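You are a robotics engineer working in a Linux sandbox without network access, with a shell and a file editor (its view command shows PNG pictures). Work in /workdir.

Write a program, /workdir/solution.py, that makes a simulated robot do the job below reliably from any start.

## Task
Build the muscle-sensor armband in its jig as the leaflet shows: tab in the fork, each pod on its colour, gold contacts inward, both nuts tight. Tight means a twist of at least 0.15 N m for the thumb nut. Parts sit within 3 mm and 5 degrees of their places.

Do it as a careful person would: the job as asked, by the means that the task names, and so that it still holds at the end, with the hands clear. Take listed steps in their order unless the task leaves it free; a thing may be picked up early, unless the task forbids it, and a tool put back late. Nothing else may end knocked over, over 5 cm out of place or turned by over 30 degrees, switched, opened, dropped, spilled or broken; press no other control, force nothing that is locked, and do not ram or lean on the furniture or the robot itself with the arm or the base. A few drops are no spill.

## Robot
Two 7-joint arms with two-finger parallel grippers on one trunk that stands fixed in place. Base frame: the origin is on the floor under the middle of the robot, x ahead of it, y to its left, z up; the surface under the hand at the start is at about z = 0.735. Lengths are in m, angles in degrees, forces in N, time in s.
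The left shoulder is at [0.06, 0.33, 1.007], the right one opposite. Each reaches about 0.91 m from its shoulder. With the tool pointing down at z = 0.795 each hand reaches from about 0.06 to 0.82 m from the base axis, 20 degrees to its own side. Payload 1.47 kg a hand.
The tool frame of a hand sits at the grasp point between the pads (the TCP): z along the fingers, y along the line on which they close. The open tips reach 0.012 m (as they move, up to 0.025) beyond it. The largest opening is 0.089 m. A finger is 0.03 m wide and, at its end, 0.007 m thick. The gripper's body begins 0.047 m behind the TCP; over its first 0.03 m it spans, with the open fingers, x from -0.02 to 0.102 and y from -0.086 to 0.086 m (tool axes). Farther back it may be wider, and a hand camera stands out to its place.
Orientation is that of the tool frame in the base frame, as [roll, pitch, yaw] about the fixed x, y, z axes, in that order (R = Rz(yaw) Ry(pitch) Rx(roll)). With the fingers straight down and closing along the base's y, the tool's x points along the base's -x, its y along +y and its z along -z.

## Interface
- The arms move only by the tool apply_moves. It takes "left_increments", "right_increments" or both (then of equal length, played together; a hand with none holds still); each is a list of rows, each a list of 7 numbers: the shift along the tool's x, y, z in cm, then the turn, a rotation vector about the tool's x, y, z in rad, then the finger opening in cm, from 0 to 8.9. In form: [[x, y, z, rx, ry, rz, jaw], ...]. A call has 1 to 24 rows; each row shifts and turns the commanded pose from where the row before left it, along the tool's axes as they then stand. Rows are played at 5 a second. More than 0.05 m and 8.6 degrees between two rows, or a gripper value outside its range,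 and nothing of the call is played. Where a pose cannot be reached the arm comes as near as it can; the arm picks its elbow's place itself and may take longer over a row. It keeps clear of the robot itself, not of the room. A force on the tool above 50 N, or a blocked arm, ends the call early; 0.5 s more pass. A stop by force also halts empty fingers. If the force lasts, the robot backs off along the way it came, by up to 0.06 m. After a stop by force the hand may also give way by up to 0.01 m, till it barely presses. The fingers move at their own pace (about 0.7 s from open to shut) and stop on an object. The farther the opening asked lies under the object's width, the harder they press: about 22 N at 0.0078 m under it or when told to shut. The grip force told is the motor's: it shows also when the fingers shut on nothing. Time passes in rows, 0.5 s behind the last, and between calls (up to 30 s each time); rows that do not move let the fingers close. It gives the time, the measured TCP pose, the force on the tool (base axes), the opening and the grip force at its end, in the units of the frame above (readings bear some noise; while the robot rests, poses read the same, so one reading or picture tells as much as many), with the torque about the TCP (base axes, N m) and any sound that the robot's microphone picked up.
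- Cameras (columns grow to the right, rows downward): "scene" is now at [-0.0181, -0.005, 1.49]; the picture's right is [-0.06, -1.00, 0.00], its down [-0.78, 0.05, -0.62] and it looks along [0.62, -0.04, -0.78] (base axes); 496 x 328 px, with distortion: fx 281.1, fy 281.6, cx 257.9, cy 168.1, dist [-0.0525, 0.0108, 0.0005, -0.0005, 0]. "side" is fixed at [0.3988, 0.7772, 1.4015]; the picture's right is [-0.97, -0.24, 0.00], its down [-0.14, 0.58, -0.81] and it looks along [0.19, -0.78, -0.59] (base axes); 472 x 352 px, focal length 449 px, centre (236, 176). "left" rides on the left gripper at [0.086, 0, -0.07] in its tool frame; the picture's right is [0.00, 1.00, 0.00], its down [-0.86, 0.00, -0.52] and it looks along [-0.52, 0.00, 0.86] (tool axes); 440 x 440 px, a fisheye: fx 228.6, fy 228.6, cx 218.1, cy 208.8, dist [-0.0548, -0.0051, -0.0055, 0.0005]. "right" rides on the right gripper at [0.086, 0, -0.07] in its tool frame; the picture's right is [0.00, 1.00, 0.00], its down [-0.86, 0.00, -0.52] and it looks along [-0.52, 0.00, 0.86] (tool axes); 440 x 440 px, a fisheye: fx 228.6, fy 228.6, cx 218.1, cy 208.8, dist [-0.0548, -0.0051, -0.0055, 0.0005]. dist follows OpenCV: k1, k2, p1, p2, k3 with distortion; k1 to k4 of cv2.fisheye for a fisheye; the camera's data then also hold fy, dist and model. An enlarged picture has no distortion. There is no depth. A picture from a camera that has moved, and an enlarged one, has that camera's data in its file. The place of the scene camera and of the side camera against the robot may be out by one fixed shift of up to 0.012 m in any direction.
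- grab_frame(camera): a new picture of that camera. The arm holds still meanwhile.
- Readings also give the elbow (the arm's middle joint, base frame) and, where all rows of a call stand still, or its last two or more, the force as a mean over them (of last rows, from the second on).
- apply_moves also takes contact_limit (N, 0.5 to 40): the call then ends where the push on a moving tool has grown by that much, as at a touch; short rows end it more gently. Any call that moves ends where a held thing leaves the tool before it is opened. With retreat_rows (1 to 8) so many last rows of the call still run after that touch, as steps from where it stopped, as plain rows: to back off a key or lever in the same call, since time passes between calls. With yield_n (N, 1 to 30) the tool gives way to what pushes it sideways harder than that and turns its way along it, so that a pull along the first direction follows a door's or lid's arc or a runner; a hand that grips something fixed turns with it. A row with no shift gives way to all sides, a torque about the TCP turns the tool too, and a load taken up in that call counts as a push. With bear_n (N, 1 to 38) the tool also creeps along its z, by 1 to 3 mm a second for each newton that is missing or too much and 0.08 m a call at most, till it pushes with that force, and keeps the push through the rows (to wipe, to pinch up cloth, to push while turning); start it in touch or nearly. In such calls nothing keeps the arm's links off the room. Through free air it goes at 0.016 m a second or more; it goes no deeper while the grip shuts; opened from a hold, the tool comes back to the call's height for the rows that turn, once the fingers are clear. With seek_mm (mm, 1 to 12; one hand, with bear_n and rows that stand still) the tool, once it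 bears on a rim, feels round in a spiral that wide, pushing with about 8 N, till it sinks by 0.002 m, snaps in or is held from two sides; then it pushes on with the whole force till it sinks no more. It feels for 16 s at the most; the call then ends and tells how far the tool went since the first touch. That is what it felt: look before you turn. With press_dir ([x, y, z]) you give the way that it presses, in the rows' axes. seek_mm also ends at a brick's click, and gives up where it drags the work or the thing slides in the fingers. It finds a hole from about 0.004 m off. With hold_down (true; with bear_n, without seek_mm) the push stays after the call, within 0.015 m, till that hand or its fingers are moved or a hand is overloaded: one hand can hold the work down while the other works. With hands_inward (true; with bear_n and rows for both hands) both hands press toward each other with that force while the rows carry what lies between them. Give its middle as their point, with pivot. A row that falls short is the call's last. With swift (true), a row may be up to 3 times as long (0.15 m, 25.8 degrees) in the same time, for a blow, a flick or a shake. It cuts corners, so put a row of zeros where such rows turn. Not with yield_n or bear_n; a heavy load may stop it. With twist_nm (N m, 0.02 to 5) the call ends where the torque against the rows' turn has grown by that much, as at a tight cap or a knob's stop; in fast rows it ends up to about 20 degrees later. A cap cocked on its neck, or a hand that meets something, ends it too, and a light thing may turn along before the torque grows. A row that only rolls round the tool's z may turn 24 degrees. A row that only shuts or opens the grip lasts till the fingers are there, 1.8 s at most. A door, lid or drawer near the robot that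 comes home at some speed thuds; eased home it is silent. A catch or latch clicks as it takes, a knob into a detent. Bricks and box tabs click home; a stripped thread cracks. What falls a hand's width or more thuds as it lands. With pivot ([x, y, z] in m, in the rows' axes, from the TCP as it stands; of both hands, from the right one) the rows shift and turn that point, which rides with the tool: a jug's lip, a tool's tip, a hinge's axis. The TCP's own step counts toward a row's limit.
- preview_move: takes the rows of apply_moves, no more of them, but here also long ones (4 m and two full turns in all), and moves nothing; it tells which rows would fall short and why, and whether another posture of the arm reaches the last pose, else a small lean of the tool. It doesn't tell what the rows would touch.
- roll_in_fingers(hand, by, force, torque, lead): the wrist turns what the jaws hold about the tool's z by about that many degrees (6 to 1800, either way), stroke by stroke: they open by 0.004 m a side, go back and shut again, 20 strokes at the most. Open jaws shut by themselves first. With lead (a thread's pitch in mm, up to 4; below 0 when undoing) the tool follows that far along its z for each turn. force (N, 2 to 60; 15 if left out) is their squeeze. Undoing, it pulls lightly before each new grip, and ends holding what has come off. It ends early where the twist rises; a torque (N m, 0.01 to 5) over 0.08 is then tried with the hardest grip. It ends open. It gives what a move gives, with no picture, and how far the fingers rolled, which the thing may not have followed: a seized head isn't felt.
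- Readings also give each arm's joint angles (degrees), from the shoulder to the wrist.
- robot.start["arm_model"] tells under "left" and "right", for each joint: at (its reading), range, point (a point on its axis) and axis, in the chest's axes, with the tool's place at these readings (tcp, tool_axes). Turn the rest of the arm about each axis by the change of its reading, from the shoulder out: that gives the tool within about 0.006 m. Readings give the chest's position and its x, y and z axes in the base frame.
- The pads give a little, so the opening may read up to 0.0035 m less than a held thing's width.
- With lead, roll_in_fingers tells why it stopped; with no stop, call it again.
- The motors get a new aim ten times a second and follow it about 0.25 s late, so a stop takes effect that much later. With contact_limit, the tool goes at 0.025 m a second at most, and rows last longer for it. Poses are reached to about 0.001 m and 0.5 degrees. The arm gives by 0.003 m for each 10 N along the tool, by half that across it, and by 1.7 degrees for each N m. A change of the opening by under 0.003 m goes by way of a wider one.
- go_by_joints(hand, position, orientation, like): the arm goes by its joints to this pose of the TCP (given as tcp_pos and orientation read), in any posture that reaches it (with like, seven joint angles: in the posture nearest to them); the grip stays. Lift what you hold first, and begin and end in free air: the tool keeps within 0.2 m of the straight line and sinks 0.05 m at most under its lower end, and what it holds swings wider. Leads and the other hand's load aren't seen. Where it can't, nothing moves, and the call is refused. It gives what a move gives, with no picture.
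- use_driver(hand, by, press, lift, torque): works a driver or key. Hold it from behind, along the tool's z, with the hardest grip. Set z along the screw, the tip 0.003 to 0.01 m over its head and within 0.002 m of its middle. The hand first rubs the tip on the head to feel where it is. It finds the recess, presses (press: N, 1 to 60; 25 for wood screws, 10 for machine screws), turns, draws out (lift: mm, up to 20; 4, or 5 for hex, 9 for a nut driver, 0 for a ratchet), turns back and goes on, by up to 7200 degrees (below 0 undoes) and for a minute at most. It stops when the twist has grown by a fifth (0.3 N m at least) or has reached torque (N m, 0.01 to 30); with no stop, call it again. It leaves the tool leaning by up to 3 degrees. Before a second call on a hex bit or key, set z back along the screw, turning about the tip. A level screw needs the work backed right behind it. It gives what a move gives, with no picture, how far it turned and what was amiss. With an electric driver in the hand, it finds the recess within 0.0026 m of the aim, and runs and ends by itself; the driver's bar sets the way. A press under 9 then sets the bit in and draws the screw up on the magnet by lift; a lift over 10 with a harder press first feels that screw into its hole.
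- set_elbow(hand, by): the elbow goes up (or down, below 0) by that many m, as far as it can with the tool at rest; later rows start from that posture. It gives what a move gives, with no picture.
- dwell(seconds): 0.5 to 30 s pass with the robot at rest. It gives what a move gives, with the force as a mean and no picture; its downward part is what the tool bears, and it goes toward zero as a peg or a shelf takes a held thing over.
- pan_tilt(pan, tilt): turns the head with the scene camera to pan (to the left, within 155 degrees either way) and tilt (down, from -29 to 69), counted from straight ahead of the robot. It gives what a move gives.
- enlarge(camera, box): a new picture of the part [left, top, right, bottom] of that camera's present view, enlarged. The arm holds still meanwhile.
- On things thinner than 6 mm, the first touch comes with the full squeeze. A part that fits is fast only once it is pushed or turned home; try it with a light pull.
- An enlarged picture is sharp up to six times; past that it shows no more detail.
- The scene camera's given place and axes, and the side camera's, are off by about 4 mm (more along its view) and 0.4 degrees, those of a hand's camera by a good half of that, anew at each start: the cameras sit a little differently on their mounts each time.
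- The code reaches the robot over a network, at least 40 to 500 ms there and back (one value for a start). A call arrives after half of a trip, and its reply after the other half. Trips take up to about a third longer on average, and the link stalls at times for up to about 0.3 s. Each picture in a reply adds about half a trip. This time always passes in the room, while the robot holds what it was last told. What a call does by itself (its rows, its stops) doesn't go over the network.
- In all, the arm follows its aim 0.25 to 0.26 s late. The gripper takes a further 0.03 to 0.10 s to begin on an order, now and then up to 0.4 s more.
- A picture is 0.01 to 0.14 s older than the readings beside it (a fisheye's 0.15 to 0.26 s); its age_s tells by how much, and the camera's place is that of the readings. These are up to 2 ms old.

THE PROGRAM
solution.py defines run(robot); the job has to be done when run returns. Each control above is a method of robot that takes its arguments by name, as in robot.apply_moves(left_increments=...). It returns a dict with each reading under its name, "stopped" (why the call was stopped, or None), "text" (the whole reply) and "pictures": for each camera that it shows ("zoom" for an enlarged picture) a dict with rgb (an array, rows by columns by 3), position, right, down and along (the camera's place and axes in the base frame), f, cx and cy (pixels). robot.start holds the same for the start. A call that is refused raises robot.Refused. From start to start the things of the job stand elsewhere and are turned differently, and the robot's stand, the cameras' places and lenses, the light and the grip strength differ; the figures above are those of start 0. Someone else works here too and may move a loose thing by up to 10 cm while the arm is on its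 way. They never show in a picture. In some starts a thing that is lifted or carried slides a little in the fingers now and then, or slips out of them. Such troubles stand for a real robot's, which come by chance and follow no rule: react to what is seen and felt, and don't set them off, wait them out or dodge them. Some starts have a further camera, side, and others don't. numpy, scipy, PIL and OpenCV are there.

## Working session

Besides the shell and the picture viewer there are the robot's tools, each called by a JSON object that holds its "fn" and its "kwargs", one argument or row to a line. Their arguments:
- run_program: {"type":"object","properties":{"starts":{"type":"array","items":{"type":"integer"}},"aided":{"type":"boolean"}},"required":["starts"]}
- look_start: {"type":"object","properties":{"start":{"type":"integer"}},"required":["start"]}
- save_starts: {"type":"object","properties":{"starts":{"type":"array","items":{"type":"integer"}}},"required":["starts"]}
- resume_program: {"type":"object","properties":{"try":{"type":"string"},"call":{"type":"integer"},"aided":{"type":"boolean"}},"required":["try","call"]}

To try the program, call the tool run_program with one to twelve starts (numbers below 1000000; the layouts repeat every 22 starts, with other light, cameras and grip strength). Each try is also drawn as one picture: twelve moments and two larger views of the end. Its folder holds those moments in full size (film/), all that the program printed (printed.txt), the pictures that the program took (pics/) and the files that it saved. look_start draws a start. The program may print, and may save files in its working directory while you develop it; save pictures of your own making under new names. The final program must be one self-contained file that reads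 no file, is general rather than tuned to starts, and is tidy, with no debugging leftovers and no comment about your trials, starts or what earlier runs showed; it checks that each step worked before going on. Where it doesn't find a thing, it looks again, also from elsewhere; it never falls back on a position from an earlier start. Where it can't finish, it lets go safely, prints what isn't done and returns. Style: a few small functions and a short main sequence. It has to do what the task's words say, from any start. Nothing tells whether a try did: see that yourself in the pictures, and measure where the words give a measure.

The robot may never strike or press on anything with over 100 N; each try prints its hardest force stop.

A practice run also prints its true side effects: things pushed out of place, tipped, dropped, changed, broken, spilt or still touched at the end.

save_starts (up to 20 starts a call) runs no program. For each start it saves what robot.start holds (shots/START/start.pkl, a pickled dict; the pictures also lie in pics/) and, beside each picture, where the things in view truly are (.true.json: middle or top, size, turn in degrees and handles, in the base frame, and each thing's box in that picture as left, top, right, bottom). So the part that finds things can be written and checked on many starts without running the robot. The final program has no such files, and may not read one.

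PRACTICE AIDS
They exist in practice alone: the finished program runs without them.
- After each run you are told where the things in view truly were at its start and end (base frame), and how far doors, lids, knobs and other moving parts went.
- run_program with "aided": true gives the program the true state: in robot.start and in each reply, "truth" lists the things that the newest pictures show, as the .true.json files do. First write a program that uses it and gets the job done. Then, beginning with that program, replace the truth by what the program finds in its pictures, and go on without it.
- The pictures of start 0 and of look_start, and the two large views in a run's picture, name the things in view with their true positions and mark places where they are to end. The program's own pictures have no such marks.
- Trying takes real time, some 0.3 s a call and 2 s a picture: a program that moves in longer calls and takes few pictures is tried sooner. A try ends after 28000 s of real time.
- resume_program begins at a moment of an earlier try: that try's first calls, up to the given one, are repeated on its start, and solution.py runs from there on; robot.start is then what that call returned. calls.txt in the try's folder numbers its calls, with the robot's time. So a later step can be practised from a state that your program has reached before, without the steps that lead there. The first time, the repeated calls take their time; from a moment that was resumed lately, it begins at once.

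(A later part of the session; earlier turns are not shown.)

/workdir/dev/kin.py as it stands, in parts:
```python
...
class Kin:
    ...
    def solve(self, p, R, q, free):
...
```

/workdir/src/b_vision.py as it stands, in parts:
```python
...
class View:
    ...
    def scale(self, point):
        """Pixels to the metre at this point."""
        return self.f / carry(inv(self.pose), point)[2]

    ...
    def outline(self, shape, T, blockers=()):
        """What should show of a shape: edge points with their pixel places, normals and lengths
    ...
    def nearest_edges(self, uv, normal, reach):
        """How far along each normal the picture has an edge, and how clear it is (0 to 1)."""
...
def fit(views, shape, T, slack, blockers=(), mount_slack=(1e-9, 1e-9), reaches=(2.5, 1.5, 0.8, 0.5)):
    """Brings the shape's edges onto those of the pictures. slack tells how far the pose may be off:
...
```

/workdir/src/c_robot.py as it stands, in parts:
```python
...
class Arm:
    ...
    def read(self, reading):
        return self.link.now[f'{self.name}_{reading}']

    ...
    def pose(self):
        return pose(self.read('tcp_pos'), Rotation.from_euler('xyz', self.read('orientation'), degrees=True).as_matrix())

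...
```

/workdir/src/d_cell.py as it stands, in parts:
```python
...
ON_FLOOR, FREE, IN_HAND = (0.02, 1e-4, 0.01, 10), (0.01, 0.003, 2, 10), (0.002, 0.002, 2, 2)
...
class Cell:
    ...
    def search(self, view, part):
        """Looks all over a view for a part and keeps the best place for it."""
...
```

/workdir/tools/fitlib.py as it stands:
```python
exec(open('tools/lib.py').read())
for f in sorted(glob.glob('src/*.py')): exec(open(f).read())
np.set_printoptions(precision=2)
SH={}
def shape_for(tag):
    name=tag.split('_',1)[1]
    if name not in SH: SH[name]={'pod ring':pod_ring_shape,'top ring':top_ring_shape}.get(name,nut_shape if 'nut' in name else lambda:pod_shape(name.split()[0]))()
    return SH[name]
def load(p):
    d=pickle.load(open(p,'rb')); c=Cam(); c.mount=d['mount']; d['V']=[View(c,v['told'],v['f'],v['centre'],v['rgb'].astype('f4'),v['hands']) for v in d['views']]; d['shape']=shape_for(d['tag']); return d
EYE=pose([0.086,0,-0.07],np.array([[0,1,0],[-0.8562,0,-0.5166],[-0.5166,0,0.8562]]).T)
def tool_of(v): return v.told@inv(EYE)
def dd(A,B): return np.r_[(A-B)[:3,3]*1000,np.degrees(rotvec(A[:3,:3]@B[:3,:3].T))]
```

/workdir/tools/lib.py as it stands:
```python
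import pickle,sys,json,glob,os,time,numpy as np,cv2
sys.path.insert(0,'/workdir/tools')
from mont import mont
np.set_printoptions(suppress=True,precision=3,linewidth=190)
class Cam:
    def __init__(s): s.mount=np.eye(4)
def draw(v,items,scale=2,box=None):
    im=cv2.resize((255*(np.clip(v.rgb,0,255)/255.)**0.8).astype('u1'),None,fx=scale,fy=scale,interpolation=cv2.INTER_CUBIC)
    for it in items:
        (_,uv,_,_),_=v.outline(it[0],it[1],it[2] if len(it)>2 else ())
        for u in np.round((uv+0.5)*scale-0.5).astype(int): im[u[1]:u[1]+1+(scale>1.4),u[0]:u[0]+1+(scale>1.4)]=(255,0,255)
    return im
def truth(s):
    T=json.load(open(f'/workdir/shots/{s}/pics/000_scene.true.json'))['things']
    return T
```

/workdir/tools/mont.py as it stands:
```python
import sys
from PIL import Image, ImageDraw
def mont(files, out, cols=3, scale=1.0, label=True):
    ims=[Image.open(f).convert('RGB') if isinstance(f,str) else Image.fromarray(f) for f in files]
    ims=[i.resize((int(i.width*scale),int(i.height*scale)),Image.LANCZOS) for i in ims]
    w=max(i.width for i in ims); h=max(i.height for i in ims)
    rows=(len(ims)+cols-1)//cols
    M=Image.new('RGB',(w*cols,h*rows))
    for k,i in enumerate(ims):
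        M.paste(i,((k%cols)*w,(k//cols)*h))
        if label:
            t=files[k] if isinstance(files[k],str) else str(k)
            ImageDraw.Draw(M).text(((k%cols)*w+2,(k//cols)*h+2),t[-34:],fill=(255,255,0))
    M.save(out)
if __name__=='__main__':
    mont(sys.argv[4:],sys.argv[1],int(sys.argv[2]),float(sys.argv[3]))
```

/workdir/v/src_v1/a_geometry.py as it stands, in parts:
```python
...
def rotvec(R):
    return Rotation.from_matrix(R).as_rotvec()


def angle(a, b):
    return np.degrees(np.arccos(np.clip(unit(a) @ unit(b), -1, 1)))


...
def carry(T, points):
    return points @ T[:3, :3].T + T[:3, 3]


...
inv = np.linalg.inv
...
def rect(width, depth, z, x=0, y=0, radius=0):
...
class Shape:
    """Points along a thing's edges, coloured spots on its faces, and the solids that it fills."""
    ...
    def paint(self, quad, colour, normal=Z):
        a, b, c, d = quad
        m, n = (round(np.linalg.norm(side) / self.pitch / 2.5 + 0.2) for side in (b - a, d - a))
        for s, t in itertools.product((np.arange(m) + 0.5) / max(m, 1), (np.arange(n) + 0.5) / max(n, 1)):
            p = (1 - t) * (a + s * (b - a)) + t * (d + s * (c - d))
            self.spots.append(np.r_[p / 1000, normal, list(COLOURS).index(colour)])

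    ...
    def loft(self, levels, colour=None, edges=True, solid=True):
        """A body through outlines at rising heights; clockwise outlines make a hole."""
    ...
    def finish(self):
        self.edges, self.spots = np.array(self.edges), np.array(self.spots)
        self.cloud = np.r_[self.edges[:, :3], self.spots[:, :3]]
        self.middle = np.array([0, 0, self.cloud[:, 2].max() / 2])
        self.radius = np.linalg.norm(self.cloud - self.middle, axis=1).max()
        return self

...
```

View /workdir/runs/013_start3/film.png

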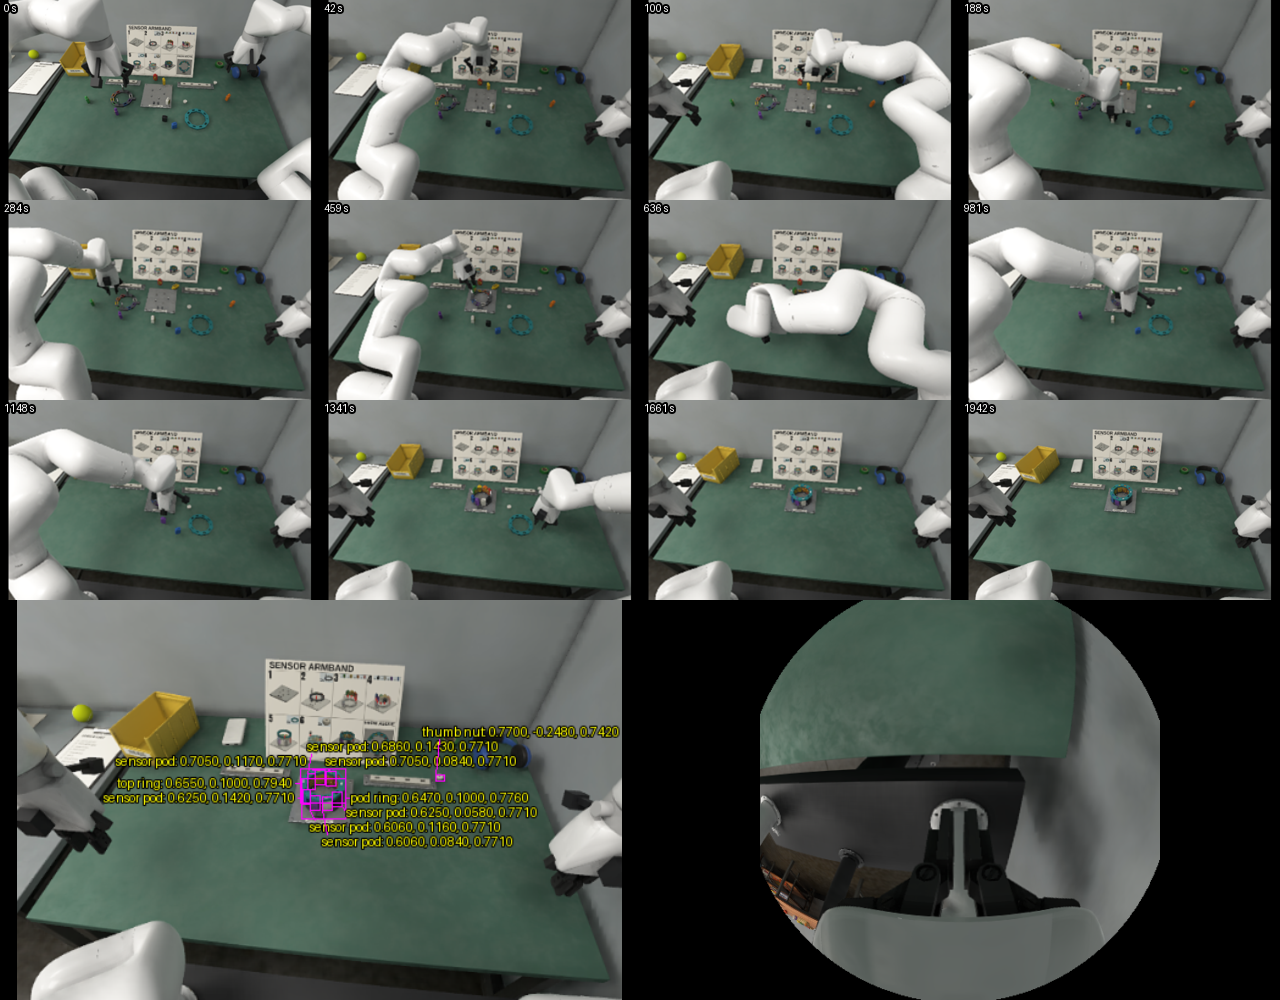

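```bash
cd /workdir && export OMP_NUM_THREADS=1; cat > tools/t19.py <<'EOF'
exec(open('tools/fitlib.py').read())
import re
def pod(colour,q):
    s, r = Shape(colour), q['r']
    rounding = [(r * np.sin(a) + 0.01, r - r * np.cos(a)) for a in np.radians([0, 30, 60, 90])]
    levels = [(c, q['z0'] + h) for c, h in rounding] + [(c, q['z1'] - h) for c, h in rounding[::-1]]
    s.loft([rect(q['w'] - 2 * (r - c), q['d'] - 2 * (r - c), z, radius=c) for c, z in levels], colour, solid=False)
    s.loft([rect(24.8, 13.8, z) for z in (9.9, 44.4)], edges=False)
    s.paint(rect(22, 11, q['z1']), colour)
    s.loft([rect(q['fw'], q['fd'], 0), rect(q['tw'], q['td'], q['fh']), rect(q['tw'], q['td'], q['z0']+0.3)], colour)
    s.loft([rect(q['tw'], q['td'], q['z1']), rect(q['tw'], q['td'], q['hh']), rect(q['hw'], q['hd'], 54)], colour)
    for z in (-1,0,1):
        s.loft([rect(q['gw'], 1.8, q['gz']+z*q['gp'] + h, y=q['gy']) for h in (-q['gh'], q['gh'])], 'gold')
    return s.finish()
q=dict(r=1.9,z0=9.3,z1=45.3,w=26,d=15,fw=10.4,fd=4.6,tw=13.8,td=8,fh=2.6,hh=49,hw=10.4,hd=4.6,gw=18,gz=27.3,gp=10,gy=-8.4,gh=2.9)
S=[]
for run in sorted(glob.glob('runs/013_*')):
    for l in open(run+'/log.txt'):
        m=re.search(r'(inspect|measure) (\w+) pod (o\d+) g(\S+) ',l)
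        if m and float(m[4])>0.7 and not (run[-1]=='3' and m[2]=='green') and 'tilt 8' not in l and 'tilt 9' not in l or m and float(m[4])>0.84: S.append((f'{run}/{m[3]}.pkl',m[1]))
S=[(load(p),k,p) for p,k in S[::2]]
print(len(S))
for it in range(5):
    sh=pod('red',q); K=list(q); D=[]
    for k in K:
        for e in (0.002,-0.002):
            s2=pod('red',dict(q,**{k:q[k]+e}))
            if len(s2.edges)==len(sh.edges): D.append((s2.edges[:,:3]-sh.edges[:,:3])/e); break
    D=np.array(D); tree=cKDTree(sh.edges[:,:3]); H=np.eye(len(K))*4; b=np.zeros(len(K)); tilt=[]; sc=[]
    for d,kind,p in S:
        T=fit(d['V'],sh,d['T'],FREE if kind=='inspect' else (0.01,0.01,5,5),d['blockers'],reaches=(1,0.6,0.5)); d['T']=T
        rows=[]; mid=carry(T,sh.middle)
        for v in d['V']:
            (pts,uv,n,ln),_=v.outline(sh,T,d['blockers']); px=max(2,round(0.6*v.scale(mid)/1000))
            off,clear=v.nearest_edges(uv,n,px); P=carry(T,pts); c=carry(inv(v.pose),P)
            w=(v.f*np.c_[n,-(n*c[:,:2]).sum(1)/c[:,2]]/c[:,2:])@v.pose[:3,:3].T
            Jp=np.einsum('knj,nj->nk',D[:,tree.query(pts)[1]]@T[:3,:3].T,w)
            rows.append(np.c_[w*0.003,np.cross(P-mid,w)*0.05,Jp,off,clear*ln/2/(1+(off/(px/2.5))**2)**2/(px/2)**2])
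            sc.append(np.average(clear*np.exp(-(off/(px/2))**2),weights=ln))
        r=np.concatenate(rows); J,off,w=r[:,:-2],r[:,-2],r[:,-1]
        A=J.T@(J*w[:,None]); g=J.T@(w*off); A[:6,:6]+=np.eye(6)
        M=A[6:,:6]@inv(A[:6,:6]); H+=A[6:,6:]-M@A[:6,6:]; b+=g[6:]-M@g[:6]
        if kind=='measure':
            h=inv(tool_of(d['V'][0]))@T
            if angle(h[:3,2],-Z)<6: tilt.append(np.r_[np.degrees(h[0,2]),h[2,3]*1000])
        elif T[2,2]>0.99 and T[2,3]<0.74: tilt.append([np.nan,np.nan,T[2,3]*1000][:0]) if 0 else None
    st=np.linalg.solve(H,b)*1.5
    for k,s in zip(K,st): q[k]=round(q[k]+s,2)
    print(it,'score %.3f'%np.mean(sc),'tilt,z',np.mean(tilt,0),np.std(tilt,0),{k:float(v) for k,v in q.items()},flush=True)
EOF
python3 tools/t19.py
```

```text
59
0 score 0.758 tilt,z [-1.82 52.53] [0.67 0.9 ] {'r': 2.0, 'z0': 9.29, 'z1': 45.34, 'w': 25.95, 'd': 14.97, 'fw': 10.48, 'fd': 4.31, 'tw': 13.89, 'td': 8.02, 'fh': 2.82, 'hh': 49.05, 'hw': 10.32, 'hd': 4.62, 'gw': 17.73, 'gz': 27.26, 'gp': 9.92, 'gy': -8.35, 'gh': 2.85}
1 score 0.789 tilt,z [-1.73 52.37] [0.64 0.89] {'r': 2.04, 'z0': 9.3, 'z1': 45.34, 'w': 25.94, 'd': 14.97, 'fw': 10.54, 'fd': 4.08, 'tw': 13.92, 'td': 8.02, 'fh': 2.94, 'hh': 49.12, 'hw': 10.25, 'hd': 4.63, 'gw': 17.6, 'gz': 27.23, 'gp': 9.89, 'gy': -8.28, 'gh': 2.82}
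2 score 0.808 tilt,z [-1.71 52.3 ] [0.64 0.88] {'r': 2.06, 'z0': 9.3, 'z1': 45.34, 'w': 25.95, 'd': 14.98, 'fw': 10.6, 'fd': 3.9, 'tw': 13.93, 'td': 8.02, 'fh': 2.99, 'hh': 49.17, 'hw': 10.21, 'hd': 4.63, 'gw': 17.55, 'gz': 27.21, 'gp': 9.89, 'gy': -8.22, 'gh': 2.81}
3 score 0.818 tilt,z [-1.72 52.3 ] [0.6  0.87] {'r': 2.06, 'z0': 9.3, 'z1': 45.33, 'w': 25.95, 'd': 14.99, 'fw': 10.66, 'fd': 3.78, 'tw': 13.94, 'td': 8.02, 'fh': 3.01, 'hh': 49.17, 'hw': 10.18, 'hd': 4.62, 'gw': 17.53, 'gz': 27.19, 'gp': 9.89, 'gy': -8.18, 'gh': 2.82}
4 score 0.824 tilt,z [-1.68 52.28] [0.63 0.87] {'r': 2.07, 'z0': 9.28, 'z1': 45.31, 'w': 25.96, 'd': 14.99, 'fw': 10.69, 'fd': 3.77, 'tw': 13.95, 'td': 8.02, 'fh': 3.0, 'hh': 49.16, 'hw': 10.17, 'hd': 4.61, 'gw': 17.52, 'gz': 27.17, 'gp': 9.89, 'gy': -8.16, 'gh': 2.83}
```

```bash
cd /workdir && export OMP_NUM_THREADS=1; cat > tools/t20.py <<'EOF'
exec(open('tools/t19.py').read().split('S=[(load')[0])
q={'r': 2.05, 'z0': 9.3, 'z1': 45.3, 'w': 26, 'd': 15, 'fw': 10.6, 'fd': 3.8, 'tw': 14, 'td': 8, 'fh': 3.0, 'hh': 49.2, 'hw': 10.2, 'hd': 4.6, 'gw': 17.5, 'gz': 27.2, 'gp': 9.9, 'gy': -8.15, 'gh': 2.8}
sh=pod('red',q); A=[];ims=[]
for p,k in S:
    d=load(p)
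    if d['T'][2,2]<0.99: continue
    if k=='inspect':
        for v in d['V']:
            T=fit([v],sh,d['T'],(0.01,0.01,5,5),d['blockers'],reaches=(1,0.6,0.5,0.5)); t=tool_of(v)
            if angle(t[:3,2],-Z)<5: A.append(np.r_[np.degrees(t[:3,:3].T@np.cross(Z,T[:3,2])),t[:3,:3].T@(T-d['T'])[:3,3]*1000])
    else:
        v=d['V'][0]; t=tool_of(v); T=fit([v],sh,d['T'],(0.01,0.01,5,5),d['blockers'],reaches=(1,0.6,0.5,0.5)); h=inv(t)@T; g=inv(t)@d['guesses'][0]
        if angle(h[:3,2],-Z)<6:
            print(p[9:],'L' if abs(d['mount'][0,3])>=0 else '',h[:3,3]*1000,g[:3,3]*1000,np.degrees(rotvec(h[:3,:3]@g[:3,:3].T)),'%.0f'%np.degrees(np.arctan2(h[1,0],h[0,0])))
            if len(ims)<3 and 'start3' in p: ims.append(draw(v,[(sh,T)],1.5)); ims.append(draw(v,[(sh,d['guesses'][0])],1.5))
print(len(A),np.mean(A,0),np.std(A,0))
mont(ims[:4],'v/m1.jpg',2,1,False)
EOF
python3 tools/t20.py
```

```text
start1/o013.pkl L [-0.12  1.2  52.39] [-0.27  1.92 51.17] [-0.33  1.68 -0.44] 180
start1/o029.pkl L [ 0.95  0.27 52.78] [ 0.31 -0.24 51.73] [-1.43  2.46 -2.5 ] -3
start1/o030.pkl L [ 1.04  0.51 52.65] [ 0.73  0.4  52.53] [-0.1  -0.06 -0.12] -3
start1/o031.pkl L [ 1.06  0.68 52.61] [ 1.21  0.67 52.33] [-0.26 -0.06  0.16] -3
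start1/o036.pkl L [-0.23  0.9  52.62] [ 0.7  -0.15 52.39] [0.39 1.22 0.52] -180
start1/o044.pkl L [-0.84 -0.71 51.43] [-0.4  -0.42 50.74] [ 0.15  1.09 -1.08] -1
start1/o048.pkl L [ 0.46  1.08 52.52] [-0.67  0.51 51.82] [-0.01  1.08  0.09] -180
start1/o052.pkl L [-1.04  1.19 52.88] [-0.83  1.38 52.12] [-0.37  3.29 -0.33] 180
start2/o013.pkl L [ 2.34  0.18 52.03] [ 2.27 -0.69 50.8 ] [-0.16  1.86 -0.26] 90
start2/o017.pkl L [ 1.39 -0.65 51.13] [ 0.56 -0.57 50.58] [-0.49  2.3   0.29] 0
start2/o025.pkl L [ 0.72 -1.37 51.98] [ 1.21 -1.49 51.33] [0.96 0.88 0.19] 0
start2/o061.pkl L [-2.97 -1.01 52.33] [-4.14 -1.56 51.91] [0.84 1.84 0.02] 0
start2/o062.pkl L [-2.86 -0.9  52.26] [-3.73 -0.84 51.87] [-0.34  0.54  0.03] 0
start2/o063.pkl L [-3.02 -0.85 52.33] [-2.98 -1.08 52.77] [-0.34  0.14  0.09] 0
start2/o064.pkl L [-3.06 -0.93 52.56] [-3.18 -0.53 52.05] [0.72 0.55 0.04] 0
start2/o079.pkl L [ 4.86  0.46 52.27] [ 4.52  0.29 51.77] [ 0.22 -0.21 -0.94] 180
start2/o080.pkl L [ 4.83  1.16 52.29] [ 4.96  0.65 53.01] [-0.8  -0.42 -1.02] 180
start2/o088.pkl L [ 3.84  1.66 51.6 ] [ 2.56  1.13 53.31] [-0.91 -0.75 -0.79] 180
start2/o089.pkl L [ 3.84  1.6  51.7 ] [ 4.16  1.4  51.25] [-0.44 -0.12 -1.31] 180
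start2/o090.pkl L [ 3.85  1.48 51.73] [ 3.47  1.06 51.68] [-0.27  0.08 -0.31] 180
start3/o042.pkl L [ 3.05  0.79 52.84] [ 4.04 -0.78 52.07] [0.4  1.22 0.13] -180
start3/o054.pkl L [ 4.34  0.75 51.42] [ 4.19  1.47 51.3 ] [ 0.23  0.95 -0.  ] -180
start3/o058.pkl L [ 1.08  1.22 51.66] [ 0.34  1.95 51.18] [-0.62  1.96 -0.12] 180
start3/o062.pkl L [ 0.96 -0.69 50.72] [ 0.67 -1.74 50.68] [-0.56  1.33 -0.55] -0
start3/o066.pkl L [-0.34  1.34 52.74] [ 1.15  1.7  52.4 ] [-0.69  2.33 -0.13] 180
start3/o067.pkl L [-0.3   1.33 52.65] [-1.1   2.25 52.45] [0.15 0.09 0.01] 180
start3/o071.pkl L [ 0.23 -1.19 51.46] [ 0.   -0.79 50.57] [ 0.48  1.64 -0.28] 0
start3/o075.pkl L [ 4.87  1.23 51.74] [ 5.43  0.35 51.55] [-0.62  0.81 -0.23] 180
start3/o076.pkl L [ 4.74  1.04 54.27] [ 5.01  1.54 51.56] [ 0.26 -1.13 -0.1 ] -180
start4/o013.pkl L [-0.75 -0.67 51.36] [-0.11 -0.73 50.87] [ 0.02  2.15 -0.48] -1
start4/o017.pkl L [ 1.74  0.02 51.88] [ 2.37 -0.42 51.23] [0.17 1.57 0.39] 90
start4/o025.pkl L [ 0.05 -0.39 51.73] [-1.17  0.04 50.9 ] [-0.25  3.24 -3.06] -3
start4/o041.pkl L [ 0.13  1.53 51.44] [-0.68  0.76 51.4 ] [-0.53  0.99 -0.17] 180
start4/o045.pkl L [ 0.1   1.22 53.91] [ 0.82  1.25 50.51] [-0.31  1.85 -0.56] 179
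start4/o046.pkl L [ 0.06  1.12 54.2 ] [-0.69  1.77 54.22] [0.1  0.27 0.03] 179
start4/o050.pkl L [-3.22 -0.46 50.76] [-3.04 -1.27 50.36] [-0.15  1.19  0.25] -0
start4/o054.pkl L [-0.43 -0.84 54.4 ] [-0.01 -1.3  50.88] [0.51 1.3  0.18] -0
start4/o058.pkl L [ 1.14 -0.5  51.29] [ 0.03 -1.16 51.47] [-0.24  0.98  0.1 ] -0
100 [ 0.01  0.04  0.    0.16 -0.01 -0.12] [0.26 0.43 0.01 0.28 0.21 0.65]
```

View /workdir/v/m1.jpg

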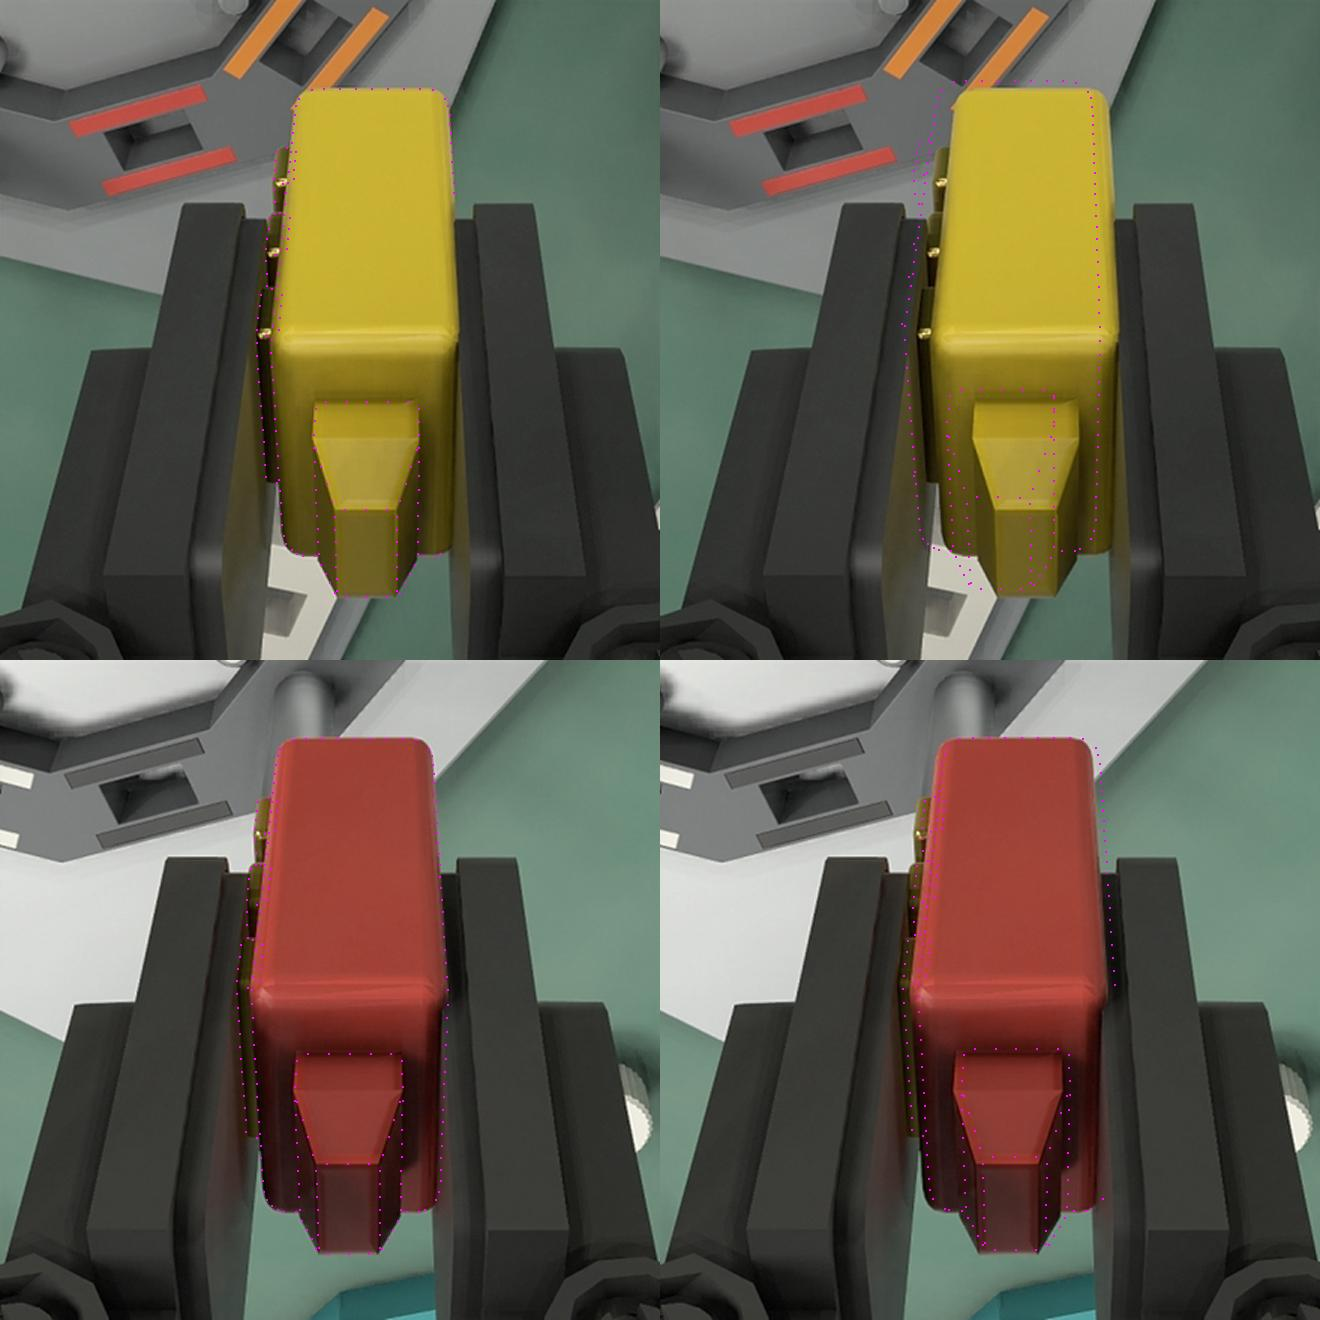

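```bash
cd /workdir && python3 tools/mont.py v/m1.jpg 2 0.75 runs/013_start2/o0{33,65,82,84,86,91,93}*.jpg runs/013_start3/o086*.jpg
```

```text
(no output)
```

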